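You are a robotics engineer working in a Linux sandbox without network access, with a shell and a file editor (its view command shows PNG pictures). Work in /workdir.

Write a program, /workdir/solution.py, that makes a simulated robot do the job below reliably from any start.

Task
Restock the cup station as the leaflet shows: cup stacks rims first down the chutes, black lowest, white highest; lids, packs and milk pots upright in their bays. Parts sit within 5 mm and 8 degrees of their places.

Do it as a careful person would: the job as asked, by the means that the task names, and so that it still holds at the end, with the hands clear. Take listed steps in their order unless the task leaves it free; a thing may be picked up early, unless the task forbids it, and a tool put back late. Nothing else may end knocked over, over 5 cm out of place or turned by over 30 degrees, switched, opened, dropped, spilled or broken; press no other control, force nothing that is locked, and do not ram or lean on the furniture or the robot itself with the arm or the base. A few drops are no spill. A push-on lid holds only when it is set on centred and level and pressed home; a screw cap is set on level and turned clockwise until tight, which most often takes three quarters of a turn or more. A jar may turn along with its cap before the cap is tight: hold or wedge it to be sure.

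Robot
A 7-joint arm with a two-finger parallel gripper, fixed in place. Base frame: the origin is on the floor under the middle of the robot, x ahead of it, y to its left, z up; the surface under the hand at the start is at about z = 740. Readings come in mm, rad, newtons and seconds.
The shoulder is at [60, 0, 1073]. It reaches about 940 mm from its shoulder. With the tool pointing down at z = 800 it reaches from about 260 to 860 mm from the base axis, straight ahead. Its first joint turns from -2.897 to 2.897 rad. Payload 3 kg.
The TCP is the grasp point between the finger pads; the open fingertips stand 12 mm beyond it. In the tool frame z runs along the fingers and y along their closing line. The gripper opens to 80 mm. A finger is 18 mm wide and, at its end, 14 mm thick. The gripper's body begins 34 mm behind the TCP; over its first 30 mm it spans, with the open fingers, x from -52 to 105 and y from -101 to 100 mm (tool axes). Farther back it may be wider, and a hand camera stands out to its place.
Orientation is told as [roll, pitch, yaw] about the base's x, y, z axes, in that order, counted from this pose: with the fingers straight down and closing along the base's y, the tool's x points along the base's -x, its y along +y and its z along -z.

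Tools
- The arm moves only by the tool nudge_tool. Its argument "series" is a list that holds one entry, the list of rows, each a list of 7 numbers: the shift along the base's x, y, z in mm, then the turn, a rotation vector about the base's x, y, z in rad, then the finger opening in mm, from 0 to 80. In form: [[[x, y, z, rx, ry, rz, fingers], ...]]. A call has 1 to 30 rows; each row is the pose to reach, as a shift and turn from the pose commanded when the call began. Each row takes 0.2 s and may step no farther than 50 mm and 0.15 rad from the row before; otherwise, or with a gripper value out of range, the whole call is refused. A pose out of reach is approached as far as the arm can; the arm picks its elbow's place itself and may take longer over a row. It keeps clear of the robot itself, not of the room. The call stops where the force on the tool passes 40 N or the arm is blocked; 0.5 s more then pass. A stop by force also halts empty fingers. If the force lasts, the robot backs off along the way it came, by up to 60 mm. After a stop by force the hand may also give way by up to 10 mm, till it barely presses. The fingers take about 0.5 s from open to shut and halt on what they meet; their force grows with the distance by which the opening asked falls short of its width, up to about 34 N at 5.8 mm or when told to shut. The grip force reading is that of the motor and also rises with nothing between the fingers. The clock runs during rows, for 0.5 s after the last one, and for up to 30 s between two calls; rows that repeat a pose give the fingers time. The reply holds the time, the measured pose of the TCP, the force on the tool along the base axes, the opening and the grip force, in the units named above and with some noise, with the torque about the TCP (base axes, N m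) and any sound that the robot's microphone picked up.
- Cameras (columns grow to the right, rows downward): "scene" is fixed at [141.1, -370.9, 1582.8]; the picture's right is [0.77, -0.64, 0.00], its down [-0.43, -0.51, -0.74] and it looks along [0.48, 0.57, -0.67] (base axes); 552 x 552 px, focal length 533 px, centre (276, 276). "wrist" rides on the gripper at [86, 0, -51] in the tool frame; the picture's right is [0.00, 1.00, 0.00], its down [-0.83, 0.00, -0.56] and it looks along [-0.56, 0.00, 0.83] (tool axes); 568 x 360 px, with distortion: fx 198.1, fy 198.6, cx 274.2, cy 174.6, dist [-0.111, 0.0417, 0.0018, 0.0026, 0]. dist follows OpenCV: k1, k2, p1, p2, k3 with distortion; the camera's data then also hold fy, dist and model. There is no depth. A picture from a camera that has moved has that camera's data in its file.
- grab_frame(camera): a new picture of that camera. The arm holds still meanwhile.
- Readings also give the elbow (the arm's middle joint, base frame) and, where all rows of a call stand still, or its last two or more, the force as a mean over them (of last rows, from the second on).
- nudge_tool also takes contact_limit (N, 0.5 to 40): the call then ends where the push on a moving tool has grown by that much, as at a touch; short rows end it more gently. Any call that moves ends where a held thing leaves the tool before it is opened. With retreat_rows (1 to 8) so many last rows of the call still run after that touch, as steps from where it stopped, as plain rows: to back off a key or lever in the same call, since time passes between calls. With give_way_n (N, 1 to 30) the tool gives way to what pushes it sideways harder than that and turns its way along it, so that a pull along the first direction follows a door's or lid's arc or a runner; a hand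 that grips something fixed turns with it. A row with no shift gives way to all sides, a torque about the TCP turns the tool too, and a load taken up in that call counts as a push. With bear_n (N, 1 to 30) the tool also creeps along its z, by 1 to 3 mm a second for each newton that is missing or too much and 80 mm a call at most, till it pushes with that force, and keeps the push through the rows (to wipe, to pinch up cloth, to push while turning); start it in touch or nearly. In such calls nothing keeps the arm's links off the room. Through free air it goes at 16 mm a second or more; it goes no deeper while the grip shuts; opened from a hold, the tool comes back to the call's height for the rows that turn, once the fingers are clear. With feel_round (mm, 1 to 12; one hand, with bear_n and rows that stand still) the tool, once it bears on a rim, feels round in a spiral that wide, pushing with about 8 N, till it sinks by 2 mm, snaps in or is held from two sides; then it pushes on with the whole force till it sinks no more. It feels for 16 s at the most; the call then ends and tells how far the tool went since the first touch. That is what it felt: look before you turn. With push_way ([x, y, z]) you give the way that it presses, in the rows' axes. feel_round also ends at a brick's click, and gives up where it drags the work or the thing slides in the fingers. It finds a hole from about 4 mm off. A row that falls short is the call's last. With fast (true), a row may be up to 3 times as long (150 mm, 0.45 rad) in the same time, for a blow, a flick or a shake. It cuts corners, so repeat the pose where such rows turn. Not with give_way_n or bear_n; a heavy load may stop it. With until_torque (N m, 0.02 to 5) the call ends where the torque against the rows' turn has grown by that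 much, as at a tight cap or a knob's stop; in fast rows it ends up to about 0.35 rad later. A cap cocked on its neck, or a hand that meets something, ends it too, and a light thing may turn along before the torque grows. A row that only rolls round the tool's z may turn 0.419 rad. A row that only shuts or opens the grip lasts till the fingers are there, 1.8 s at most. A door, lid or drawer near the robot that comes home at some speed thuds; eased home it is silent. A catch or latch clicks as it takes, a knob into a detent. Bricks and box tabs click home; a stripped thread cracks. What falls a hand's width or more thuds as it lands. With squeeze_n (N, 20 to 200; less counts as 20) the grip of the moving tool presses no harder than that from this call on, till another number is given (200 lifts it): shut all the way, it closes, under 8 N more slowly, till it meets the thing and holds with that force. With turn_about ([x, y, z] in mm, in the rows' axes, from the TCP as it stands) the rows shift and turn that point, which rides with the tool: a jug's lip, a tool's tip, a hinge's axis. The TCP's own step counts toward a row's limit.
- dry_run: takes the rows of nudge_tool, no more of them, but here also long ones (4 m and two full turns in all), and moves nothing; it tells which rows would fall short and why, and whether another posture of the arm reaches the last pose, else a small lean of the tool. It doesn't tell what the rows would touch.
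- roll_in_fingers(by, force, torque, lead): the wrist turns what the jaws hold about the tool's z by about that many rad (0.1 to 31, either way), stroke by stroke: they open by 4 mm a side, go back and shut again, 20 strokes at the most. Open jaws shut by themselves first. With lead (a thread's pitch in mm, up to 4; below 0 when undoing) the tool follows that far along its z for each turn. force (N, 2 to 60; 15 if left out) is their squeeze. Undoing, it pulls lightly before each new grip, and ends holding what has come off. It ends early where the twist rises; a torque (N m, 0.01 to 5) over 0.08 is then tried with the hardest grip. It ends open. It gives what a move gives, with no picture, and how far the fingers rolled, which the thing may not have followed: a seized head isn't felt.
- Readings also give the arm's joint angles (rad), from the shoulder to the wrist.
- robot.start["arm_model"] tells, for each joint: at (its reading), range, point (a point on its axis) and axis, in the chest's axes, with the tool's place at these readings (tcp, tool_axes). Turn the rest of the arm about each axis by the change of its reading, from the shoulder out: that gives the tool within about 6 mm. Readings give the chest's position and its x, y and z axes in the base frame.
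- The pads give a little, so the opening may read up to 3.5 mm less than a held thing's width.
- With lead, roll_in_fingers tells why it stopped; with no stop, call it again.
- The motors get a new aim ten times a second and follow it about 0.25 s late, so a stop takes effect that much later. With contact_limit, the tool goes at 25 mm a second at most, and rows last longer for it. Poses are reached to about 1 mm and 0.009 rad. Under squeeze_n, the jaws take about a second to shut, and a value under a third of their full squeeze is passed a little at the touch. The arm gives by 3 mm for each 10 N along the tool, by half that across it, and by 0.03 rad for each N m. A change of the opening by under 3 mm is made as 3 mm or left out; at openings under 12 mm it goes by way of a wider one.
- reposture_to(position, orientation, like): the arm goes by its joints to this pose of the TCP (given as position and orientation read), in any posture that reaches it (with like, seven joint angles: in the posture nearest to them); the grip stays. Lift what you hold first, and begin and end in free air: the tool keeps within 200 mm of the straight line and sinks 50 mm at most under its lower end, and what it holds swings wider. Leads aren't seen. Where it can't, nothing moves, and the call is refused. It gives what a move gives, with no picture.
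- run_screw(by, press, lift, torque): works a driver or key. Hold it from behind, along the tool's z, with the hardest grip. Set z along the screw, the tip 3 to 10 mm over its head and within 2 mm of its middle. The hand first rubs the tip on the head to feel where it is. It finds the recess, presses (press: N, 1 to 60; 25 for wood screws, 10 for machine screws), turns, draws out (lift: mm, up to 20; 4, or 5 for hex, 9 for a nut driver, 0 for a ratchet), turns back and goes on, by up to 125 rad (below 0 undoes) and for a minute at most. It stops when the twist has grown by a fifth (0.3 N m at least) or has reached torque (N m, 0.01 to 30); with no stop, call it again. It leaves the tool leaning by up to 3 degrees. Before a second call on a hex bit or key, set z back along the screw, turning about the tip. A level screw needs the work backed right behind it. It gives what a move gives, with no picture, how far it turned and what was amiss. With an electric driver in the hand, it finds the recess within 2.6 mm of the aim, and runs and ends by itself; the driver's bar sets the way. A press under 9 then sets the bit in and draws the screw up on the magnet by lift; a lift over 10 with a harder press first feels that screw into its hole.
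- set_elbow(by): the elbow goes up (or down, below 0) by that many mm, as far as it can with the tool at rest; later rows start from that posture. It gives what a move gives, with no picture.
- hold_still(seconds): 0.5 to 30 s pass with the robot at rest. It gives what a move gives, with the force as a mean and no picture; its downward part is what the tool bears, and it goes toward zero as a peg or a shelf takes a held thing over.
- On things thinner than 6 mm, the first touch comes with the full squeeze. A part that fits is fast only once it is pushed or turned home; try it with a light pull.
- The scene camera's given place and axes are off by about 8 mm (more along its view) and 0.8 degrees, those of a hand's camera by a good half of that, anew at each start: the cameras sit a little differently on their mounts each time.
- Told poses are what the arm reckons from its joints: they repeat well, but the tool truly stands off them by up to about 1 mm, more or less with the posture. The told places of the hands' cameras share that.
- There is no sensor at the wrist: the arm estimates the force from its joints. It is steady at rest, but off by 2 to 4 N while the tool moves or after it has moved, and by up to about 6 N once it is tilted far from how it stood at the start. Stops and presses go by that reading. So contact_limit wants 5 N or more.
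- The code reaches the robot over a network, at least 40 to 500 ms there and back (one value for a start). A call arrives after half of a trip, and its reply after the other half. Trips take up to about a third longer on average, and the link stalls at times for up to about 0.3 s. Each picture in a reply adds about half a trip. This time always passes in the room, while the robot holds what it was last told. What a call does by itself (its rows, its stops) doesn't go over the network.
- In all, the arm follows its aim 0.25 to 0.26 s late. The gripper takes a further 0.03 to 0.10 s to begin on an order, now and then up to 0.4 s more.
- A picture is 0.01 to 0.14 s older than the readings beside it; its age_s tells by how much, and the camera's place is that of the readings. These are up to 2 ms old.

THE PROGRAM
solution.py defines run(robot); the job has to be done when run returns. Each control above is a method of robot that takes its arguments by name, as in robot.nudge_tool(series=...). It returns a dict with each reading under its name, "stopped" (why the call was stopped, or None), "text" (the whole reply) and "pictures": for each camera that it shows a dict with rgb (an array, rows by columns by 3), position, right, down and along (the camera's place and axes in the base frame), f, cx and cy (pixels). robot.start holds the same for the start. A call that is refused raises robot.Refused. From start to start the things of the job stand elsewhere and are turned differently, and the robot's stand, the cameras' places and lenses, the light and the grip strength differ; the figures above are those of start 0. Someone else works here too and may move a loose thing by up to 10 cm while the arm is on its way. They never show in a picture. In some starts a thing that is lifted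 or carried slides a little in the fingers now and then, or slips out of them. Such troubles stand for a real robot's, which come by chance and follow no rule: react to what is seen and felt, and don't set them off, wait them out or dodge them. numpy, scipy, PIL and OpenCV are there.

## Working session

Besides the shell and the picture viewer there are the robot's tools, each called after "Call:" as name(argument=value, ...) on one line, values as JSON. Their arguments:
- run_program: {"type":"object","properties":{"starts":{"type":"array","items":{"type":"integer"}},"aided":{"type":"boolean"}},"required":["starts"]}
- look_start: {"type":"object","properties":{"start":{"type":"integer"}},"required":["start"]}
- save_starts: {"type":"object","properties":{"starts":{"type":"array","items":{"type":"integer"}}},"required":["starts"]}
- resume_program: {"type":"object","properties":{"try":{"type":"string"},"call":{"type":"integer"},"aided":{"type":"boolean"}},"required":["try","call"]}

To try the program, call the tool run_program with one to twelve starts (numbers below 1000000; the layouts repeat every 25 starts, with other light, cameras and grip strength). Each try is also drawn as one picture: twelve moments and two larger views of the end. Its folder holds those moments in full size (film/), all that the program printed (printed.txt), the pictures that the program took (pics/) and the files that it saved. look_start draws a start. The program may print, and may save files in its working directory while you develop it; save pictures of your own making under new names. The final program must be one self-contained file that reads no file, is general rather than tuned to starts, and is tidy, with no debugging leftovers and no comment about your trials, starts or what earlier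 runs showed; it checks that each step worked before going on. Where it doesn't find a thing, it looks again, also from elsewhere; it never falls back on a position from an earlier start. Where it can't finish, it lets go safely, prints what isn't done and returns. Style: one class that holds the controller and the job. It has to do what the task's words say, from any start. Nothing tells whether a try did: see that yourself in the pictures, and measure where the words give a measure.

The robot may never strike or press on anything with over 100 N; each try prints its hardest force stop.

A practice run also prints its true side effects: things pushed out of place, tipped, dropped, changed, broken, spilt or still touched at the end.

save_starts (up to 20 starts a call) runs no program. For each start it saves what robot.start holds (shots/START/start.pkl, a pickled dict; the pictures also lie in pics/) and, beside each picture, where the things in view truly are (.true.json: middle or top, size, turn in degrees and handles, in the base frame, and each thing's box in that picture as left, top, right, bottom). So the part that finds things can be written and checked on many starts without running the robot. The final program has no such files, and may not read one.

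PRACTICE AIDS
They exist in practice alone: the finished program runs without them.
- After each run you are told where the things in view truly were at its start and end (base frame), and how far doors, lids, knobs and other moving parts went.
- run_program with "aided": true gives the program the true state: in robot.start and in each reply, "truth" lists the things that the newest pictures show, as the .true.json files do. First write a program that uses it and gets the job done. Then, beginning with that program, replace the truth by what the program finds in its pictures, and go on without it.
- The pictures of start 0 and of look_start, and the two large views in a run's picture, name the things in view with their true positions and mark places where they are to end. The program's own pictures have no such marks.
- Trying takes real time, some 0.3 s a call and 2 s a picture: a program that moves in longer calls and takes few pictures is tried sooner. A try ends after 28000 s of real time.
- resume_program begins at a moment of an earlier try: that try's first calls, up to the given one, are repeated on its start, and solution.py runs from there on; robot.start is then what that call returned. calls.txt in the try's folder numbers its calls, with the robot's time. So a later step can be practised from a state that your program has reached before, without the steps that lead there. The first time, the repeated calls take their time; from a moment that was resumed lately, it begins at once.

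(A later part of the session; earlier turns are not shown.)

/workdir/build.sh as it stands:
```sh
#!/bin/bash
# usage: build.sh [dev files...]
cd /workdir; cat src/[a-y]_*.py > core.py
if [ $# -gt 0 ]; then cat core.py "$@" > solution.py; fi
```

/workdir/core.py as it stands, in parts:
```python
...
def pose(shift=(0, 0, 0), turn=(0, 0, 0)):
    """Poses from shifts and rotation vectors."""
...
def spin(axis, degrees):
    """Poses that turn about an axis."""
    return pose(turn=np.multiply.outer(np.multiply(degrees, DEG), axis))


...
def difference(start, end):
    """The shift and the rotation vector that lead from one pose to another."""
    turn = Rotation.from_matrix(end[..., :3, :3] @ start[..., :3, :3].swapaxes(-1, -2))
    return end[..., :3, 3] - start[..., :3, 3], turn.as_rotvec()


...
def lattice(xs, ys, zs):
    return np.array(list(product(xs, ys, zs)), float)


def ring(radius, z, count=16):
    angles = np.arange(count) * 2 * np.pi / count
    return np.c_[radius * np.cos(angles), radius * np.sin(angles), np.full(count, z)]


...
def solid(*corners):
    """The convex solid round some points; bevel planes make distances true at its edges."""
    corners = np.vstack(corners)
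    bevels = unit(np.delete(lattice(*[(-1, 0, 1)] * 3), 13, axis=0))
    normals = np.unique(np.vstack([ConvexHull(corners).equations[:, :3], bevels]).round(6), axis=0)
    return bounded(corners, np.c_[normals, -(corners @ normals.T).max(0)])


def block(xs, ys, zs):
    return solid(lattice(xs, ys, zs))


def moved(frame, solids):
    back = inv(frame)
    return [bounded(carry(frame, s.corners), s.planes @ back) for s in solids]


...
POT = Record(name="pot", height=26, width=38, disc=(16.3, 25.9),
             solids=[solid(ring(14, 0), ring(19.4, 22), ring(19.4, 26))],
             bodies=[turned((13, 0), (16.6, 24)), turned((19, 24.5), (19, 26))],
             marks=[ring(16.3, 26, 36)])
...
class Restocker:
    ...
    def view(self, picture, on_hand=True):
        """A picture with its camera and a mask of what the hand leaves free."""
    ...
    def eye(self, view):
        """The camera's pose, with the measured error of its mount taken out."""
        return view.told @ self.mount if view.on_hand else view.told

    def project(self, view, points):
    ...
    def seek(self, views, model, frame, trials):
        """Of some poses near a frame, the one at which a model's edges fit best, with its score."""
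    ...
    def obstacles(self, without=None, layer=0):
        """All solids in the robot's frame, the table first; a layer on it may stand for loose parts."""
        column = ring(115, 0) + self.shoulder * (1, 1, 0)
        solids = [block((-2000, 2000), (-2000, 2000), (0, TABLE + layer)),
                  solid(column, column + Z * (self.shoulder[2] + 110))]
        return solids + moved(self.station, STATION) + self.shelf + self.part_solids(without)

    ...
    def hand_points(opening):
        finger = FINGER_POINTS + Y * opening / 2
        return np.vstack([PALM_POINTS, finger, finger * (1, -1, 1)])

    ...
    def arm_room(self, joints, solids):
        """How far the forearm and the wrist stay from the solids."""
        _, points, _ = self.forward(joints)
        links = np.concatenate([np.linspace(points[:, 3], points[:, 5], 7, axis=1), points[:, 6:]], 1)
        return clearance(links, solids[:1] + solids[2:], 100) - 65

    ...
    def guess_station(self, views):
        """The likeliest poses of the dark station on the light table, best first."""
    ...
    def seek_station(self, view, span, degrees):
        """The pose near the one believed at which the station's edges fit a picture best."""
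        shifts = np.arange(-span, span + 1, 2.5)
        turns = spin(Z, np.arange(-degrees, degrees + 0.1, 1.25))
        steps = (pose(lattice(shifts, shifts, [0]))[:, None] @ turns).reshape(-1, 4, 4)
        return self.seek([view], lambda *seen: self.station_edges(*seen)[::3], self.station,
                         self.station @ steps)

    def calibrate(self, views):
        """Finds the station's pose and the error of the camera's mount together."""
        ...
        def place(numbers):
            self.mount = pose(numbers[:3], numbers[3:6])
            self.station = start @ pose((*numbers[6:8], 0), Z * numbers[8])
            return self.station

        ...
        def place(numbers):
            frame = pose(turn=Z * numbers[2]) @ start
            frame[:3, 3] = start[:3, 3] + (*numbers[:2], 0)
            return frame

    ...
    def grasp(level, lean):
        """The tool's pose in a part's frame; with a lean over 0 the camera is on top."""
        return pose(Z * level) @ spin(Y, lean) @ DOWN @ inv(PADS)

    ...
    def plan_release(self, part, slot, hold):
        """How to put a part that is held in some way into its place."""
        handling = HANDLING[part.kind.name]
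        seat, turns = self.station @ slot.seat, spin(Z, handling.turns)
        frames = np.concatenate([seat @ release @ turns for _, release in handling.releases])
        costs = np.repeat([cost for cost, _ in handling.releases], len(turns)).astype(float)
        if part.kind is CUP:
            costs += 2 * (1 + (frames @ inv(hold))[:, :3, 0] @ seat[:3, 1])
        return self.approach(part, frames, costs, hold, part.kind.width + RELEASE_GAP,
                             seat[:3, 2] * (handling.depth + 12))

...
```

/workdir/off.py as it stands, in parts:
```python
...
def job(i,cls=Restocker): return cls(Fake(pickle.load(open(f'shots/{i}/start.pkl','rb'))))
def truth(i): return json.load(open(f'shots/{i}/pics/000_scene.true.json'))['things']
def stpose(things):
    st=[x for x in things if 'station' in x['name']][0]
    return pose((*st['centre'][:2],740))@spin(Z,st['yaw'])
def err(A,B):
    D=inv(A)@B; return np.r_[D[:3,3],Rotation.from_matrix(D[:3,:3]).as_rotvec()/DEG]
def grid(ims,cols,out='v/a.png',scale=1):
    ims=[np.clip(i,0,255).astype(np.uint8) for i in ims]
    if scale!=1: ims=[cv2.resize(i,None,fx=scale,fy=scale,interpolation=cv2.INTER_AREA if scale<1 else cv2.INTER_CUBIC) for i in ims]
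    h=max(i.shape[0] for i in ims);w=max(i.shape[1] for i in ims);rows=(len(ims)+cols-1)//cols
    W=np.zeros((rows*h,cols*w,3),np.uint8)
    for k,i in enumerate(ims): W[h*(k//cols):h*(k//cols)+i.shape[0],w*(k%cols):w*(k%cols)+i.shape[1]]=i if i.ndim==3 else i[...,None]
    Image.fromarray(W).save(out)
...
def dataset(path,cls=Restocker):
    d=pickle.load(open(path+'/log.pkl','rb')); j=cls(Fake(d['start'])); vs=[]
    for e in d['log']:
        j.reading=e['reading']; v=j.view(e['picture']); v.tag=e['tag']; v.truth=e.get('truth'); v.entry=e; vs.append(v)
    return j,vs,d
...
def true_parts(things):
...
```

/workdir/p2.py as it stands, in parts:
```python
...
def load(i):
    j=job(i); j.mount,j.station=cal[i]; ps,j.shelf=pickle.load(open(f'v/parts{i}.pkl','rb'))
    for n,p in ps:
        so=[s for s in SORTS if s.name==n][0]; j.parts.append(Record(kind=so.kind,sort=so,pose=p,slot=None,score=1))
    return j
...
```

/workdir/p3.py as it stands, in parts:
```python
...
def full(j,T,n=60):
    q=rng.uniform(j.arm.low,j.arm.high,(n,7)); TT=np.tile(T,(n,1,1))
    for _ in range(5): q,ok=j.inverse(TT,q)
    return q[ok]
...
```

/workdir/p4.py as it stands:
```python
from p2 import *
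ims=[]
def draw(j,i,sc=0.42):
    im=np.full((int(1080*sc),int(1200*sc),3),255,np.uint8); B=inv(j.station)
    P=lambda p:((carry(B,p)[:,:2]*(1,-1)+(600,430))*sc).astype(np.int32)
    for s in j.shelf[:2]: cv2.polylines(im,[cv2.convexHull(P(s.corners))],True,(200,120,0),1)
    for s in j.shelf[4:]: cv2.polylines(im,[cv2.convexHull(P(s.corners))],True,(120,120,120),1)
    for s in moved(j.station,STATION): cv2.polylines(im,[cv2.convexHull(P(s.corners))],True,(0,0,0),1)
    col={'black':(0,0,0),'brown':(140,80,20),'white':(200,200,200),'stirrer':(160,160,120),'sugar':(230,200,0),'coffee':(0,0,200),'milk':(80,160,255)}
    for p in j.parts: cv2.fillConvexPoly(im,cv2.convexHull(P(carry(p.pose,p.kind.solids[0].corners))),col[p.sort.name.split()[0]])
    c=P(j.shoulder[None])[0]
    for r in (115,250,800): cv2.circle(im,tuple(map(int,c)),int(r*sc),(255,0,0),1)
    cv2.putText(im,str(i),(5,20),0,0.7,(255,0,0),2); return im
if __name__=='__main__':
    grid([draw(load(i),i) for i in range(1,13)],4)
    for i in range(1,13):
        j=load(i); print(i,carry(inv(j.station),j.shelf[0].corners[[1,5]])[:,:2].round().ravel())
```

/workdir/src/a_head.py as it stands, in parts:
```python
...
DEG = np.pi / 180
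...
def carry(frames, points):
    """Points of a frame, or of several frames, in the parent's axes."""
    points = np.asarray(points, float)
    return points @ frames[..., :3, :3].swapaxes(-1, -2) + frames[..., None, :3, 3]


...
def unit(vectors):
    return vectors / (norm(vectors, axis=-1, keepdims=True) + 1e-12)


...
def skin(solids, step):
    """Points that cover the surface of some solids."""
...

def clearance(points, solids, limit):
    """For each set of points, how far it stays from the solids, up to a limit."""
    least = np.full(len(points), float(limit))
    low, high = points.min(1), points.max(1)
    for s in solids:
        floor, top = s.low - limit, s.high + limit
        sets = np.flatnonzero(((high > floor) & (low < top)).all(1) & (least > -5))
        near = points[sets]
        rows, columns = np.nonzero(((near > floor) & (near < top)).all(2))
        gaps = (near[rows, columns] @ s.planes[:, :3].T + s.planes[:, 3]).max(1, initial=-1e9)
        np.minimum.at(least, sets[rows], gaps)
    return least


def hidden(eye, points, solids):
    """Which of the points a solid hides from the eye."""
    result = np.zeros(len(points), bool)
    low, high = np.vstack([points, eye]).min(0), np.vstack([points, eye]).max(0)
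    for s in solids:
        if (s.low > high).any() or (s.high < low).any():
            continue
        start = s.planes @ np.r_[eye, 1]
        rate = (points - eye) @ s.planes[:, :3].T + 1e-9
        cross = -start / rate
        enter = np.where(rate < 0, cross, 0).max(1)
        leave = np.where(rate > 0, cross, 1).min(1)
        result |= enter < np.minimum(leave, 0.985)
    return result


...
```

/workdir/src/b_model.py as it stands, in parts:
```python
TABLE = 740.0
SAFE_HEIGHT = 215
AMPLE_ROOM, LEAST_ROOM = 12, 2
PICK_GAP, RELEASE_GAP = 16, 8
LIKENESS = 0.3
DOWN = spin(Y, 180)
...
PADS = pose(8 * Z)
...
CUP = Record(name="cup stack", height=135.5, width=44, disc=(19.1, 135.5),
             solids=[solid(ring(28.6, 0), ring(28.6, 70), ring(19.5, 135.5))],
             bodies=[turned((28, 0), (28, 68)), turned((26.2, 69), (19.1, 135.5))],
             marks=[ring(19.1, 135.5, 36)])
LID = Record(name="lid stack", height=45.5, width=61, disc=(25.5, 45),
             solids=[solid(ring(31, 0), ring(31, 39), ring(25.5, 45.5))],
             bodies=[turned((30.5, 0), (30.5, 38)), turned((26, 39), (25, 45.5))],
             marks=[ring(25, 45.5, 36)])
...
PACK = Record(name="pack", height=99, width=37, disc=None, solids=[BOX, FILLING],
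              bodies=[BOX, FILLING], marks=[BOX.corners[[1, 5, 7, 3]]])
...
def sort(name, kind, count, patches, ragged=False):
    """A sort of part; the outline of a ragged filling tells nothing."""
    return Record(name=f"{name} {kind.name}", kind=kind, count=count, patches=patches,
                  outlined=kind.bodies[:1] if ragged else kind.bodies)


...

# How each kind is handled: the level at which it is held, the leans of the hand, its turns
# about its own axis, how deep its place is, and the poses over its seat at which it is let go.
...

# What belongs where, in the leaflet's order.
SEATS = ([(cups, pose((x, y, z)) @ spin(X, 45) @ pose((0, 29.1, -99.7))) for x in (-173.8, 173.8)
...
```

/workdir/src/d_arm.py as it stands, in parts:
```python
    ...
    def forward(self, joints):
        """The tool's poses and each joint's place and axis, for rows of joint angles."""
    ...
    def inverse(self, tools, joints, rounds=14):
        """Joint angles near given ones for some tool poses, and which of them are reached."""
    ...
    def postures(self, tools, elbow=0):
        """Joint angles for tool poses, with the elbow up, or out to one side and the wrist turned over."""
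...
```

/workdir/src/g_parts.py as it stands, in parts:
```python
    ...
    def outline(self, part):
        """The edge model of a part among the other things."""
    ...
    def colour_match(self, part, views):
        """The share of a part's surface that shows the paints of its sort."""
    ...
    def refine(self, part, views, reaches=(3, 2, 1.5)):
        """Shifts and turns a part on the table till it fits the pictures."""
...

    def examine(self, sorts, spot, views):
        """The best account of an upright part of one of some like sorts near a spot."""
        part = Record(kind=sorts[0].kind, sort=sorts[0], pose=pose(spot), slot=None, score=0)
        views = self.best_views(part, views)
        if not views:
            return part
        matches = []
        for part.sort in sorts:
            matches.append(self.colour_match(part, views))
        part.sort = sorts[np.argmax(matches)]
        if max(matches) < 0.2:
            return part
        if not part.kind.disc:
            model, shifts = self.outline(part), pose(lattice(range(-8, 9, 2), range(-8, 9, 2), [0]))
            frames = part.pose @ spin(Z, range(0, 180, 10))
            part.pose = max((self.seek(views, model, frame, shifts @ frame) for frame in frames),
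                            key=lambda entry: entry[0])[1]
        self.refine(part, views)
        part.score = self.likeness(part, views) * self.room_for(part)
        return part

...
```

```bash
cd /workdir; for i in $(seq 13 24); do ln -sfn 010_start$i runs/009_start$i; done
python3 - <<'E'
s=open('src/g_parts.py').read()
old=s[s.index("        matches = []\n        for part.sort in sorts:"):s.index("        self.refine(part, views)\n        part.score")]
new='''        if self.classify(part, sorts, views) < 0.15:
            return part
        if not part.kind.disc:
            model, shifts = self.outline(part), pose(lattice(range(-15, 16, 3), range(-15, 16, 3), [0]))
            frames = part.pose @ spin(Z, range(0, 180, 10))
            part.pose = max((self.seek(views, model, frame, shifts @ frame) for frame in frames),
                            key=lambda entry: entry[0])[1]
            self.classify(part, sorts, views)
'''
s=s.replace(old,new)
s=s.replace('''    def examine(self''','''    def classify(self, part, sorts, views):
        """Gives a part the sort whose colours it shows best; tells how well."""
        matches = []
        for part.sort in sorts:
            matches.append(self.colour_match(part, views))
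        part.sort = sorts[np.argmax(matches)]
        return max(matches)

    def examine(self''')
open('src/g_parts.py','w').write(s)
E
./build.sh
cat > o4.py <<'E'
from off import *
out=pickle.load(open('cal.pkl','rb'))
for i in range(13,25):
    j,vs,d=dataset(f'runs/009_start{i}'); p=d['start']['pictures']; j.reading=d['start']; t=time.time()
    j.station=j.guess_station([j.view(p['wrist']),j.view(p['scene'],False)])[0][1]
    s0,j.station=j.seek_station(vs[0],40,7.5)
    cal=[vs[k] for k in (0,1,2,3,4,5,6,9,10,11,12)]
    q=j.calibrate(cal); x=err(np.eye(4),j.mount)
    print(i,round(s0,2),'q',round(q,2),x[:3],x[3:6]*17.45,err(stpose(truth(i)),j.station)[[0,1,5]],round(time.time()-t,1))
    out[i]=(j.mount,j.station)
pickle.dump(out,open('cal.pkl','wb'))
E
export OMP_NUM_THREADS=1; python3 o4.py; (python3 o12.py $(seq 1 12) > v/p1a.txt 2>&1 &  python3 o12.py $(seq 13 24) > v/p1b.txt 2>&1; wait); cat v/p1a.txt v/p1b.txt | cut -c1-220
```

```text
13 0.71 q 0.88 [ 2.63 -0.97 -0.66] [-7.79  1.25 -1.33] [ 0.15  1.08 -0.5 ] 4.1
14 0.84 q 0.83 [0.18 0.82 0.85] [ 1.48  4.47 -3.96] [-0.37  1.95  0.03] 4.0
15 0.66 q 0.89 [-2.71 -1.57 -7.71] [2.45 2.6  0.24] [-1.25  0.14  0.36] 3.8
16 0.77 q 0.87 [-1.57  2.56  4.63] [0.99 0.32 7.95] [ 0.5   0.14 -0.16] 3.8
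17 0.55 q 0.89 [-4.27  0.95 -7.11] [-11.98  10.19  -3.07] [ 0.22  1.08 -0.35] 3.9
18 0.63 q 0.86 [ 2.08 -0.72  9.72] [-9.64 -1.39 -0.29] [-0.76  1.66  0.39] 4.1
19 0.71 q 0.9 [ 1.25  2.06 -2.8 ] [-2.62  6.12  4.73] [-0.95  1.41 -0.31] 3.9
20 0.66 q 0.85 [-0.77  0.94 -6.26] [ -1.25 -11.07   1.12] [-1.01 -0.63 -0.08] 4.1
21 0.59 q 0.83 [ 6.31  2.96 -6.49] [-7.22  2.1  -0.31] [-0.03  0.78 -0.13] 4.2
22 0.79 q 0.85 [-4.95  3.79  2.9 ] [-5.34  2.57 -1.07] [-1.06  0.27  0.09] 4.0
23 0.65 q 0.88 [-1.95  3.21 10.44] [2.01 4.47 4.06] [-1.15  0.89 -0.34] 4.1
24 0.47 q 0.84 [-8.2 -5.6  9.2] [ 2.98 -1.54  3.63] [-0.87  0.79  0.23] 4.1
1 shelf 0.76 [-211.  115.  241.  123.] 19 min {'cup': (0.6, 0.33), 'pac': (0.7, 0.53), 'lid': (0.6, 0.23), 'pot': (0.65, 0.0)} err [1.61 0.76] 0.85 0.3 9.5
2 shelf 0.84 [-251.  152.  201.  172.] 19 min {'cup': (0.63, 0.2), 'pac': (0.66, 0.2), 'lid': (0.6, 0.31), 'pot': (0.8, 0.0)} err [2.64 2.  ] 1.5 0.2 10.2
3 shelf 0.8 [-228.  171.  224.  155.] 19 min {'cup': (0.43, 0.26), 'pac': (0.63, 0.2), 'lid': (0.56, 0.22), 'pot': (0.82, 0.0)} err [3.47 0.97] 1.21 0.2 9.0
4 shelf 0.76 [-216.  163.  236.  163.] 19 min {'cup': (0.52, 0.45), 'pac': (0.52, 0.25), 'lid': (0.64, 0.24), 'pot': (0.82, 0.0)} err [2.14 1.11] 1.14 0.2 8.9
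  MISS sugar pack [[ 506.76 -109.2     0.  ]] [('stirrer pack', 0, np.float64(15.0)), ('white lid stack', np.float64(0.2), np.float64(4.0)), ('milk pot', 0, np.float64(11.0))]
5 shelf 0.81 [-224.  136.  228.  160.] 19 min {'cup': (0.52, 0.28), 'pac': (0.37, 0.0), 'lid': (0.6, 0.27), 'pot': (0.79, 0.0)} err [1.98 2.5 ] 0.82 0.2 9.0
6 shelf 0.88 [-226.  178.  226.  178.] 19 min {'cup': (0.49, 0.2), 'pac': (0.68, 0.19), 'lid': (0.63, 0.28), 'pot': (0.84, 0.0)} err [4.33 2.7 ] 1.52 0.2 9.8
7 shelf 0.75 [-226.  178.  226.  178.] 19 min {'cup': (0.57, 0.45), 'pac': (0.71, 0.2), 'lid': (0.61, 0.31), 'pot': (0.89, 0.0)} err [2.24 0.97] 1.11 0.2 9.1
8 shelf 0.83 [-228.  180.  224.  176.] 19 min {'cup': (0.52, 0.37), 'pac': (0.58, 0.0), 'lid': (0.65, 0.26), 'pot': (0.78, 0.0)} err [2.98 2.37] 2.06 0.1 8.5
9 shelf 0.82 [-226.  178.  226.  178.] 19 min {'cup': (0.51, 0.23), 'pac': (0.54, 0.33), 'lid': (0.61, 0.23), 'pot': (0.78, 0.0)} err [2.91 1.61] 1.39 0.2 8.1
10 shelf 0.78 [-232.  184.  220.  180.] 19 min {'cup': (0.54, 0.24), 'pac': (0.57, 0.0), 'lid': (0.56, 0.22), 'pot': (0.75, 0.0)} err [5.46 2.16] 2.58 0.2 7.2
11 shelf 0.8 [-220.  188.  232.  176.] 19 min {'cup': (0.54, 0.22), 'pac': (0.68, 0.22), 'lid': (0.64, 0.25), 'pot': (0.84, 0.0)} err [1.82 1.02] 1.33 0.2 8.6
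12 shelf 0.85 [-226.  178.  226.  178.] 19 min {'cup': (0.53, 0.4), 'pac': (0.71, 0.18), 'lid': (0.57, 0.29), 'pot': (0.78, 0.0)} err [3.12 3.18] 0.75 0.2 9.3
13 shelf 0.82 [-234.  125.  218.  117.] 19 min {'cup': (0.58, 0.31), 'pac': (0.62, 0.4), 'lid': (0.66, 0.29), 'pot': (0.82, 0.0)} err [2.21 1.5 ] 0.84 0.2 10.9
14 shelf 0.89 [-228.  180.  224.  176.] 19 min {'cup': (0.59, 0.39), 'pac': (0.61, 0.16), 'lid': (0.45, 0.34), 'pot': (0.85, 0.0)} err [1.72 1.86] 1.12 0.2 9.3
15 shelf 0.79 [-239.  120.  209.  183.] 19 min {'cup': (0.47, 0.26), 'pac': (0.63, 0.15), 'lid': (0.64, 0.26), 'pot': (0.86, 0.0)} err [2.8  1.66] 1.7 0.2 10.5
16 shelf 0.8 [-211.  139.  241.  135.] 19 min {'cup': (0.54, 0.29), 'pac': (0.73, 0.31), 'lid': (0.57, 0.28), 'pot': (0.8, 0.0)} err [1.36 1.25] 0.94 0.2 9.4
17 shelf 0.84 [-236.  162.  216.  158.] 19 min {'cup': (0.61, 0.27), 'pac': (0.64, 0.06), 'lid': (0.56, 0.32), 'pot': (0.86, 0.0)} err [2.59 0.83] 0.74 0.2 10.3
18 shelf 0.86 [-228.  176.  224.  180.] 19 min {'cup': (0.49, 0.22), 'pac': (0.61, 0.08), 'lid': (0.66, 0.32), 'pot': (0.82, 0.0)} err [2.18 1.75] 1.1 0.2 9.3
19 shelf 0.77 [-224.  168.  228.  148.] 19 min {'cup': (0.55, 0.2), 'pac': (0.43, 0.34), 'lid': (0.58, 0.25), 'pot': (0.83, 0.0)} err [3.64 1.22] 1.19 0.2 8.7
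20 shelf 0.75 [-232.  170.  220.  182.] 19 min {'cup': (0.48, 0.26), 'pac': (0.33, 0.31), 'lid': (0.59, 0.31), 'pot': (0.85, 0.0)} err [3.47 1.46] 2.15 0.2 9.1
  MISS white cup stack [[-317.97 -229.46    0.  ]] [('white cup stack', np.float64(0.43), np.float64(1.0))]
  MISS black lid stack [[ 302.62 -186.55    0.  ]] [('white cup stack', np.float64(0.47), np.float64(5.0))]
21 shelf 0.79 [-226.  133.  226.  157.] 18 min {'cup': (0.47, 0.43), 'pac': (0.36, 0.2), 'lid': (0.47, 0.23), 'pot': (0.74, 0.0)} err [2.03 1.37] 1.05 0.2 8.7
22 shelf 0.79 [-228.  179.  224.  175.] 19 min {'cup': (0.51, 0.53), 'pac': (0.64, 0.15), 'lid': (0.58, 0.24), 'pot': (0.84, 0.0)} err [2.06 1.88] 1.15 0.2 8.7
23 shelf 0.89 [-205.  161.  247.  133.] 19 min {'cup': (0.6, 0.37), 'pac': (0.6, 0.41), 'lid': (0.57, 0.31), 'pot': (0.86, 0.0)} err [3.69 1.21] 1.16 0.1 7.8
24 shelf 0.81 [-229.  186.  223.  210.] 19 min {'cup': (0.49, 0.18), 'pac': (0.56, 0.31), 'lid': (0.61, 0.23), 'pot': (0.84, 0.0)} err [1.91 2.35] 0.88 0.2 8.7
```

```bash
cd /workdir; python3 - <<'E'
s=open('p2.py').read()
s=s.replace("""    for n,p in ps:
        so=""","""    ps=[e for e in ps if 'pot' in e[0]]+[(q.sort+' '+q.kind.name,q.pose) for q in true_parts(truth(i)) if q.kind is not POT]
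    for n,p in ps:
        so=""")
open('p2.py','w').write(s)
E
python3 -c "
from p4 import *
print([len(load(i).parts) for i in range(1,25)])
grid([draw(load(i),i) for i in range(13,25)],4)"
```

```text
[19, 19, 19, 19, 19, 19, 19, 19, 19, 19, 19, 19, 19, 19, 19, 19, 19, 19, 19, 19, 19, 19, 19, 19]
```

View /workdir/v/a.png

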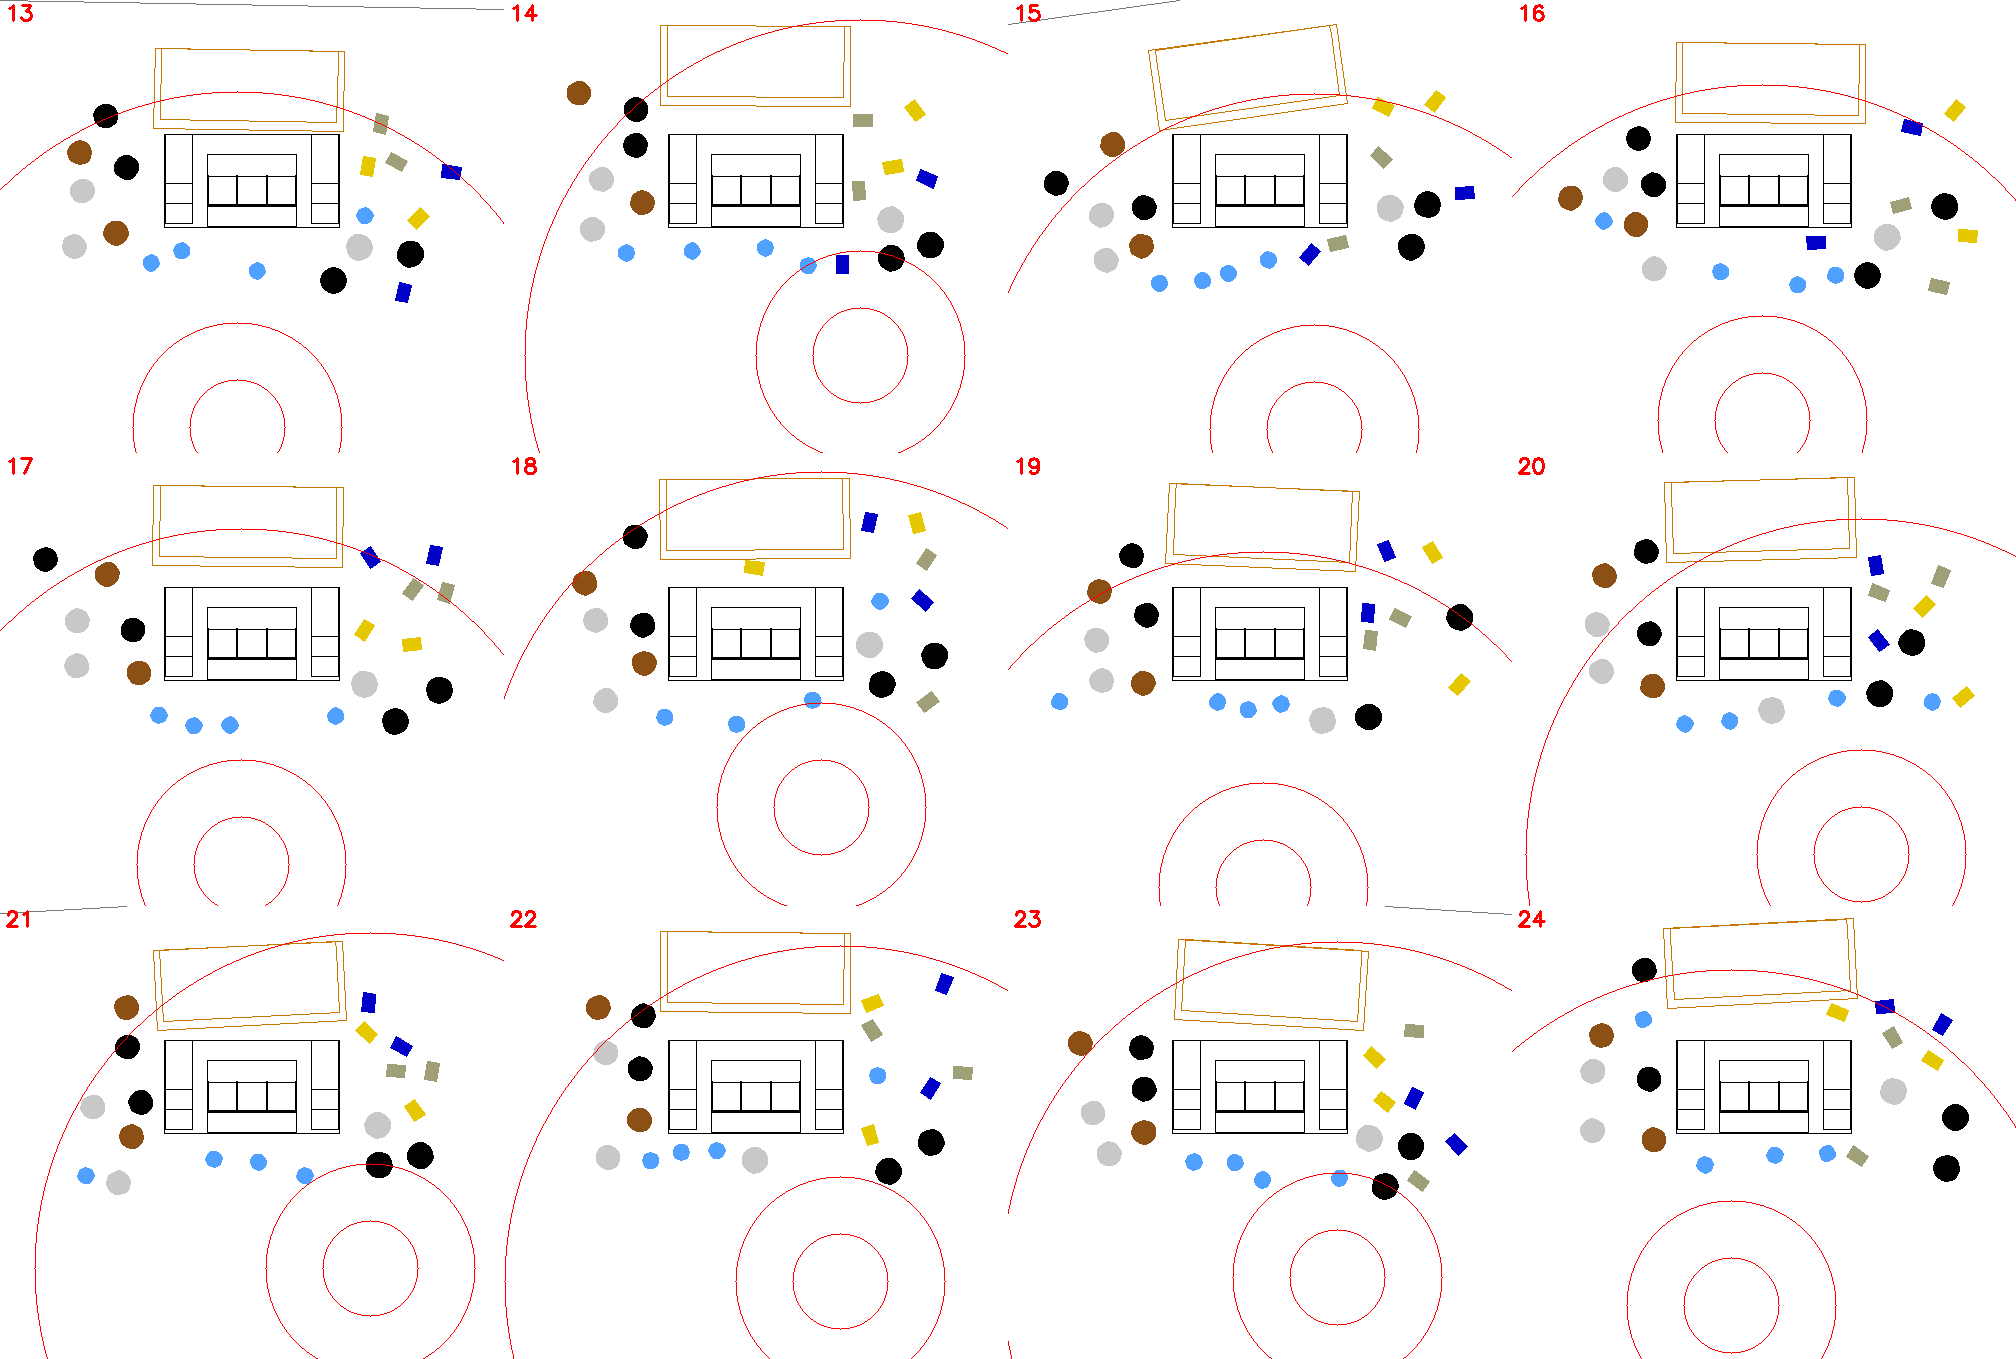

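```bash
cd /workdir && python3 - <<'E'
s=open('src/a_head.py').read()
a=s.index("def clearance("); b=s.index("def hidden(")
s=s[:a]+'''def clearance(points, solids, limit):
    """For each set of points, how far it stays from the solids, up to a limit."""
    least = np.full(len(points), float(limit))
    points = np.ascontiguousarray(points.transpose(2, 0, 1), np.float32)
    low, high = points.min(2).T, points.max(2).T
    for s in solids:
        floor, top = np.float32(s.low - limit), np.float32(s.high + limit)
        sets = np.flatnonzero(((high > floor) & (low < top)).all(1) & (least > -5))
        if len(sets):
            near = points[:, sets]
            rows, columns = np.nonzero(((near > floor[:, None, None]) & (near < top[:, None, None])).all(0))
            planes = np.float32(s.planes)
            gaps = (planes[:, :3] @ near[:, rows, columns] + planes[:, 3:]).max(0)
            np.minimum.at(least, sets[rows], gaps.astype(float))
    return least


'''+s[b:]
open('src/a_head.py','w').write(s)
s=open('src/b_model.py').read()
a=s.index("# How each kind is handled"); b=s.index("# What belongs where")
s=s[:a]+'''# How each kind is handled: the levels at which it may be held, the leans of the hand, its turns
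# about its own axis, how deep its place is, and the poses over its seat at which it is let go.
ROUND = np.arange(0, 360, 6)
HANDLING = {
    CUP.name: Record(levels=(110, 122), leans=(0, 15, 30, 45, -15, -30, 60, 75), turns=ROUND, depth=100,
                     releases=[(0, pose((0, 3.2, 2)))]),
    PACK.name: Record(levels=(74, 86), leans=(0, 10, -10, 20, -20, 32, -32), turns=(0, 180), depth=31,
                      releases=[(0, pose(2 * Z))]),
    LID.name: Record(levels=(35,), leans=(0, -25, 25, -35, 35, 45, 55), turns=ROUND, depth=29,
                     releases=[(0.25 * drop + 0.15 * norm(slant),
                                pose(Z * (drop + 8 + 0.53 * norm(slant)), DEG * np.array(slant)) @ pose(-8 * Z))
                               for drop in (4, 8, 12, 16, 20)
                               for slant in ((0, 0, 0), (5, 0, 0), (10, 0, 0), (8, 6, 0), (8, -6, 0))]),
    POT.name: Record(levels=(23,), leans=(0, 20, -20, 35, -35), turns=ROUND, depth=9,
                     releases=[(0.5 * drop, pose(Z * drop)) for drop in (3, 6, 9, 12)])}

'''+s[b:]
s=s.replace("PICK_GAP, RELEASE_GAP = 16, 8","PICK_GAP, RELEASE_GAP = 16, 7")
open('src/b_model.py','w').write(s)
E
cat > src/h_plan.py <<'E'

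    # ----- planning -----

    @staticmethod
    def grasp(level, lean, skew=0, roll=0):
        """The tool's pose in a part's frame; with a lean over 0 the camera is on top."""
        return (pose(np.multiply.outer(level, Z)) @ spin(Z, skew) @ spin(Y, lean) @ spin(X, roll)
                @ DOWN @ inv(PADS))

    def approach(self, part, frames, holds, costs, opening, back):
        """The best of some ways to bring the hand to a part's pose and away again, or None.

        The hand comes down from a safe height and covers the last stretch against the
        vector back. Room counts for a way; its cost and strained joints count against it.
        """
        solids, hand = self.obstacles(part), self.hand_points(opening)
        frames, holds = np.broadcast_arrays(frames, holds)
        tools, room = frames @ inv(holds), np.full(len(frames), np.inf)
        for points in (hand[::8], hand):
            rows = np.flatnonzero(room > LEAST_ROOM)
            room[rows] = clearance(carry(tools[rows], points), solids, AMPLE_ROOM)
        rows = np.flatnonzero(room > LEAST_ROOM)
        best = None
        for elbow in (0, 1, -1):
            hopes = (room - costs)[rows] - 4 * abs(elbow)
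            if not len(rows) or best and best.merit > hopes.max() - 1:
                break
            joints, reached = self.postures(tools[rows], elbow)
            hopes -= 5 * self.strain(joints)
            ranks = [k for k in np.argsort(-hopes) if reached[k] and self.strain(joints[k]) < 1]
            for k in ranks[:25]:
                if best and best.merit > hopes[k] - 1:
                    break
                plan = Record(frame=frames[rows[k]], hold=holds[rows[k]], opening=opening, back=back)
                if self.lead_away(part, plan, joints[k], solids):
                    plan.merit -= costs[rows[k]] + 4 * abs(elbow)
                    best = plan if not best or plan.merit > best.merit else best
        return best

    def lead_away(self, part, plan, joints, solids):
        """Completes a plan with the best climb to the safe height; tells whether there is one."""
        tool = plan.frame @ inv(plan.hold)
        hand = carry(tool, self.hand_points(plan.opening))
        both = np.vstack([hand, carry(plan.frame, skin(part.kind.solids, 12))])
        rise = max(0, TABLE + SAFE_HEIGHT - plan.back[2] - both[:, 2].min())
        outward = unit((tool[:3, 3] - self.shoulder) * (1, 1, 0))
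        shares = np.linspace(0, 1, 7)
        near = (clearance(hand + np.outer(shares, plan.back)[:, None], solids, AMPLE_ROOM) + shares).min()
        plan.merit = -np.inf
        for drift in (0, -0.3, 0.5, -0.7, 1):
            if near < LEAST_ROOM or plan.merit > near - 5 * self.strain(joints) - 2:
                break
            ways = plan.back + np.outer(shares ** 1.5, rise * (Z + drift * outward))
            stops = pose(np.vstack([plan.back / 2, ways[::2]])) @ tool
            angles, reached = self.inverse(stops, joints, 18)
            strain = self.strain(np.vstack([joints, angles])).max()
            if reached.all() and strain < 1:
                room = min(near, self.arm_room(np.vstack([joints, angles]), solids).min(),
                           clearance(both + ways[1:, None], solids, AMPLE_ROOM).min())
                merit = room - 5 * strain - abs(drift)
                if room > LEAST_ROOM and merit > plan.merit:
                    plan.merit, plan.room, plan.high, plan.joints = merit, room, stops[-1], angles[-1]
        return plan.merit > -np.inf

    def plan_pick(self, part, hold):
        """How to take a part from the table so that it is held in some way."""
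        turns = spin(Z, HANDLING[part.kind.name].turns)
        return self.approach(part, part.pose @ turns, hold, np.zeros(len(turns)),
                             part.kind.width + PICK_GAP, 50 * Z)

    def plan_release(self, part, slot, hold):
        """How to put a part that is held in some way into its place."""
        handling = HANDLING[part.kind.name]
        seat, turns = self.station @ slot.seat, spin(Z, handling.turns)
        frames = np.concatenate([seat @ release @ turns for _, release in handling.releases])
        costs = np.repeat([cost for cost, _ in handling.releases], len(turns)).astype(float)
        if part.kind is CUP:
            costs += 2 * (1 + (frames @ inv(hold))[:, :3, 0] @ seat[:3, 1])
        return self.approach(part, frames, hold, costs, part.kind.width + RELEASE_GAP,
                             seat[:3, 2] * (handling.depth + 12))

    def plan_transfer(self, slot, parts):
        """Of some parts, the one that best goes to a place, with the ways to do it; or None."""
        best, handling = None, HANDLING[slot.sort.kind.name]
        for level, lean in product(handling.levels, handling.leans):
            cost = abs(lean) / 15 + (level - handling.levels[0]) / 3
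            if best and best.merit > 3 * AMPLE_ROOM - cost - 5:
                continue
            hold = inv(self.grasp(level, lean))
            release = self.plan_release(parts[0], slot, hold)
            for part in parts:
                if release and (not best or AMPLE_ROOM + 2 * release.merit - cost > best.merit + 1):
                    pick = self.plan_pick(part, hold)
                    merit = pick and pick.merit + 2 * release.merit - cost
                    if pick and (not best or merit > best.merit):
                        best = Record(part=part, pick=pick, release=release, merit=merit, lean=(level,lean))
        return best

    def plan_rescue(self, part):
        """Any way to take a part off the table, be it askew, or None."""
        handling, leans = HANDLING[part.kind.name], (0, 12, -12, 25, -25, 37, -37, 50, -50, 65, 80)
        if part.kind is not PACK:
            groups = [(part.kind.width, lattice(handling.levels, leans, range(0, 360, 12)), 0)]
        else:
            grips = lattice((74, 90), leans, range(0, 360, 15))
            narrow = np.abs(grips[:, 2] % 180 - 90) < 20
            groups = [(width, grips[which], roll) for roll in (0, 12, -12, 22, -22)
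                      for width, which in ((PACK.width, ~narrow), (25, narrow))]
        best = None
        for width, grips, roll in groups:
            if best and best.merit > AMPLE_ROOM - abs(roll) / 4 - 2:
                continue
            levels, slants, skews = grips.T
            costs = abs(roll) / 4 + np.abs(slants) / 40 + (levels - levels.min()) / 10
            if part.kind is PACK:
                costs += np.abs((skews + 45) % 90 - 45) / 8
            plan = self.approach(part, part.pose, inv(self.grasp(levels, slants, skews, roll)), costs,
                                 width + PICK_GAP, 50 * Z)
            best = plan if plan and (not best or plan.merit > best.merit) else best
        return best
E
./build.sh
cat > p1.py <<'E'
from p2 import *
def tag(r):
    G=inv(r.hold)@PADS@DOWN; e=Rotation.from_matrix(G[:3,:3]).as_euler('ZYX',degrees=True); return f'(l{G[2,3]:.0f} s{e[0]%90:.0f} a{e[1]:.0f} r{e[2]:.0f})'
f=lambda a:f'{a.room:.0f}'+('F' if abs(a.joints[4])>1.6 else '')
for i in map(int,sys.argv[1:]):
    j=load(i)
    t=time.time(); out=[]
    for n,sl in enumerate(j.slots):
        c=[p for p in j.parts if p.sort is sl.sort and not p.slot]
        b=j.plan_transfer(sl,c)
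        if not b:
            rs=[(j.plan_rescue(p),p) for p in c]; r,p=max(rs,key=lambda e:e[0].merit if e[0] else -99)
            H=HANDLING[p.kind.name]; rel=any(j.plan_release(p,sl,inv(j.grasp(H.levels[0],l))) for l in H.leans)
            s=f'\n   FAIL{n}'+str(carry(inv(j.station),[p.pose[:3,3]])[0,:2].round())+(f'{tag(r)}{f(r)}' if r else ' NO RESCUE')+('' if rel else ' NO RELEASE')
            if not r or r.room<6:
                keep=j.parts; j.parts=[q for q in keep if q.slot or q is p]; r=j.plan_rescue(p); s+=' alone:'+(f'{tag(r)}{f(r)}' if r else 'NO')
                if not r or r.room<6:
                    st=j.station; j.station=st@pose(-100*X); j.parts=[p]; r=j.plan_rescue(p); s+=' slid:'+(f'{tag(r)}{f(r)}' if r else 'NO'); j.station=st
                j.parts=keep
            out.append(s)
        else:
            p=b.part; d=inv(j.station@sl.seat)@b.release.frame
            if p.kind is LID or min(b.pick.room,b.release.room)<5 or 'F' in f(b.pick)+f(b.release): out.append(f'{n}={b.lean[1]}:{f(b.pick)}/{f(b.release)}'+(f'd{d[2,3]:.0f}' if p.kind in (LID,POT) else ''))
        p.slot=sl; sl.part=p; p.pose=j.station@sl.seat
    print(i,f'{time.time()-t:.0f}s',' '.join(out),flush=True)
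E
export OMP_NUM_THREADS=1; (timeout 570 python3 p1.py $(seq 1 12) > v/p1a.txt 2>&1 &  timeout 570 python3 p1.py $(seq 13 24) > v/p1b.txt 2>&1; wait); cat v/p1a.txt v/p1b.txt
```

```text
1 100s 3=45:4/12 
   FAIL9[277. -71.](l74 s0 a-37 r0)12 12=35:11/9d21 13=-35:12/3Fd13 14=45:12/7d21 18=35:12/2d6
2 154s 12=-25:12/6d8 13=-25:12/4d25 14=55:10/5d17 18=35:12/2d6
3 94s 3=-15:12/12F 
   FAIL11[257. 107.](l74 s75 a-37 r0)12 12=-25:12/9d23 13=-25:12/5d25 14=55:12/7Fd21 18=35:12/2d6
4 66s 4=45:3/12 
   FAIL9[189. 146.] NO RESCUE alone:NO slid:(l74 s0 a-12 r0)2 
   FAIL11[248. 132.](l74 s60 a80 r0)11 12=25:12/12d21 13=-35:12/3Fd13 14=55:12/9Fd25
5 88s 3=45:4/12 
   FAIL6[256.  61.](l74 s0 a-25 r0)12 
   FAIL7[273. 149.](l74 s0 a-25 r0)12 12=-25:12/10d12 13=-35:12/3Fd13 14=45:12/7d21 18=35:12/2d6
13 41s 12=-25:12/11d12 13=-25:12/5d25 14=45:12/3Fd17
14 166s 
   FAIL4[-422.  208.] NO RESCUE alone:NO slid:NO 
   FAIL11[ 206. -200.](l90 s15 a65 r0)12 12=-25:12/10d12 13=-25:12/5d25 14=45:12/7d21 18=35:12/2d6
15 34s 12=-25:12/11d12 13=-25:12/5d25 14=55:12/9Fd25
16 43s 
   FAIL9[455. 166.](l74 s0 a-25 r0)12 12=-25:12/11d12 13=-35:12/6d25 14=45:12/3Fd13
17 45s 10=0:3/7 
   FAIL11[434. 186.](l74 s0 a-25 r0)12 12=-25:12/11d12 13=-25:12/5d25 14=45:12/3Fd17
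18 134s 9=0:3/7 12=35:12/12Fd21 13=-25:12/5d25 14=45:12/7d21 15=35:12/9Fd9 18=35:8/2d6
19 41s 7=-32:5/6 
   FAIL9[411. 193.](l90 s0 a-37 r0)12 10=-10:5/6 
   FAIL11[300. 197.](l74 s0 a65 r0)12 12=-25:12/11d12 13=-25:12/5d25 14=45:12/3Fd13
```

```bash
cd /workdir && export OMP_NUM_THREADS=1 && timeout 400 python3 -m cProfile -s tottime p1.py 3 2>&1 | head -24 | cut -c1-150
cat > p7.py <<'E'
from p2 import *
j=load(14); p=min(j.parts,key=lambda p:norm(carry(inv(j.station),[p.pose[:3,3]])[0,:2]-(-422,208)))
b=p.pose[:3,3]-j.shoulder; print(norm(b[:2])); az=np.degrees(np.arctan2(b[1],b[0]))
for lev in (110,122,128):
  for lean in (45,55,65,75,85):
    T=pose(p.pose[:3,3])@spin(Z,[az,az+180])@j.grasp(lev,lean)
    q,ok=j.postures(T); q2,ok2=j.inverse(T,q,9)
    for _ in range(10): q2,ok2=j.inverse(T,q2,9)
    print(lev,lean,ok,ok2,norm(T[:,:3,3]-j.shoulder,axis=1).round(),norm(difference(j.forward(q2)[0],T)[0],axis=1).round(1),q2[0])
E
python3 p7.py
```

```text
3 160s 3=-15:12/12F 
   FAIL11[257. 107.](l74 s75 a-37 r0)12 12=-25:12/9d23 13=-25:12/5d25 14=55:12/7Fd21 18=35:12/2d6
         142424158 function calls (142406831 primitive calls) in 161.321 seconds

   Ordered by: internal time

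   ncalls  tottime  percall  cumtime  percall filename:lineno(function)
   137148   26.943    0.000   82.238    0.001 core.py:494(forward)
  1094610   15.639    0.000   52.628    0.000 numeric.py:1556(cross)
  6579892   13.109    0.000   20.588    0.000 numeric.py:1420(normalize_axis_tuple)
  3289946    8.972    0.000   33.505    0.000 numeric.py:1482(moveaxis)
     7287    8.777    0.001  129.384    0.018 core.py:509(inverse)
   134574    6.547    0.000   21.870    0.000 core.py:48(difference)
     6452    5.378    0.001    9.187    0.001 core.py:100(clearance)
     1789    5.113    0.003    5.113    0.003 {method 'argsort' of 'numpy.ndarray' objects}
  2326372    4.423    0.000    6.051    0.000 _twodim_base_impl.py:176(eye)
     1505    4.263    0.003   14.970    0.010 core.py:88(skin)
   134576    3.476    0.000    6.641    0.000 numeric.py:2373(isclose)
    95623    3.442    0.000    4.495    0.000 _linalg.py:1689(svd)
  1172077    2.669    0.000    2.669    0.000 {method 'reduce' of 'numpy.ufunc' objects}
22218670/22217356    2.535    0.000    2.535    0.000 {built-in method builtins.len}
 13159784    2.518    0.000    3.766    0.000 numeric.py:1469(<genexpr>)
   274296    2.306    0.000    2.664    0.000 shape_base.py:380(stack)
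   135220    1.938    0.000    2.567    0.000 _index_tricks_impl.py:344(__getitem__)
916.8921637793618
110 45 [False  True] [False  True] [948. 937.] [270.3   0. ] [ 0.82  1.36 -0.    0.4   0.    2.09 -0.  ]
110 55 [False  True] [False  True] [949. 936.] [306.5   0. ] [ 0.82  1.37 -0.    0.4   0.    2.24 -0.  ]
110 65 [False  True] [False  True] [950. 936.] [340.7   0. ] [ 0.82  1.39 -0.    0.4   0.    2.39 -0.  ]
110 75 [False False] [False False] [951. 936.] [372.2 140.8] [ 0.82  1.42 -0.    0.4   0.    2.54 -0.  ]
110 85 [False False] [False False] [951. 936.] [399.8  41.6] [ 0.82  1.45 -0.    0.4   0.    2.69 -0.  ]
122 45 [False  True] [False  True] [945. 934.] [270.5   0. ] [ 0.82  1.35 -0.    0.4   0.    2.1  -0.  ]
122 55 [False  True] [False  True] [946. 933.] [306.5   0. ] [ 0.82  1.36 -0.    0.4   0.    2.25 -0.  ]
122 65 [False  True] [False  True] [947. 933.] [340.5   0. ] [ 0.82  1.38 -0.    0.4   0.    2.4  -0.  ]
122 75 [False False] [False False] [948. 933.] [371.7   7.1] [ 0.82  1.41 -0.    0.4   0.    2.56 -0.  ]
122 85 [False False] [False False] [948. 933.] [399.1  29. ] [ 0.82  1.44 -0.    0.4   0.    2.71 -0.  ]
128 45 [False  True] [False  True] [944. 933.] [270.6   0. ] [ 0.82  1.34 -0.    0.4   0.    2.1  -0.  ]
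128 55 [False  True] [False  True] [945. 932.] [306.5   0. ] [ 0.82  1.36 -0.    0.4   0.    2.26 -0.  ]
128 65 [False  True] [False  True] [946. 932.] [340.4   0. ] [ 0.82  1.38 -0.    0.4   0.    2.41 -0.  ]
128 75 [False False] [False False] [947. 932.] [371.5   5.4] [ 0.82  1.4  -0.    0.4   0.    2.56 -0.  ]
128 85 [False False] [False False] [947. 932.] [398.7 123.2] [ 0.82  1.43 -0.    0.4   0.    2.71 -0.  ]
```

```bash
cd /workdir; cat > p5.py <<'E'
from off import *
ims=[]
for i in range(32):
    j=job(i); p=j.robot.start['pictures']['scene']; v=j.view(p,False); T=j.tool()
    c=j.project(v,carry(T,[(20,0,-170)]))[0]; d=norm(T[:3,3]-v.told[:3,3])
    if (c>60).all() and (c<490).all(): ims.append((d,i,j,v,T,c))
ims.sort(key=lambda e:e[0]); out=[]
for d,i,j,v,T,c in ims[:6]:
    r=int(290*v.focus[0]/d); s=250/r
    M=np.array([[s,0,250-s*c[0]],[0,s,250-s*c[1]]]); im=cv2.warpAffine(v.rgb,M,(500,500),flags=cv2.INTER_CUBIC).clip(0,255).astype(np.uint8)
    P=lambda p:(j.project(v,np.asarray(p))@M[:,:2].T+M[:,2])
    _,pts,ax=j.forward(j.joints()[None]); pts,ax=pts[0],ax[0]
    def ball(c,r,col):
        rr=r*v.focus[0]*s/((c-v.told[:3,3])@v.told[:3,2]); cv2.circle(im,tuple(P([c])[0].astype(int).tolist()),int(rr),col,1)
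    ball(pts[5],55,(255,0,0)); ball(pts[5]+75*ax[5],55,(0,200,0)); ball(pts[5]-75*ax[5],55,(0,0,255)); ball(pts[5]-240*ax[4],56,(255,0,0))
    for so in moved(T,[block((-34,34),(-92,-30),(-140,-100)),solid(ring(45,-100),ring(45,-285))]): cv2.polylines(im,[cv2.convexHull(P(so.corners).astype(np.int32))],True,(255,160,0),1)
    out.append(im); print(i,round(d),carry(inv(T),[v.told[:3,3]]).round(),(ax[5]@T[:3,:3]).round(1))
grid(out,3)
E
python3 p5.py
```

```text
24 814 [[ 610.  301. -446.]] [0.4 0.9 0. ]
20 923 [[ 759. -295. -434.]] [ 0.1  1.  -0. ]
23 926 [[ 182. -606. -676.]] [0.6 0.8 0. ]
7 944 [[-641.  358. -594.]] [-1.   0.3  0. ]
9 973 [[ 242. -797. -503.]] [ 0.5  0.9 -0. ]
1 976 [[ 472.  724. -454.]] [0.3 1.  0. ]
```

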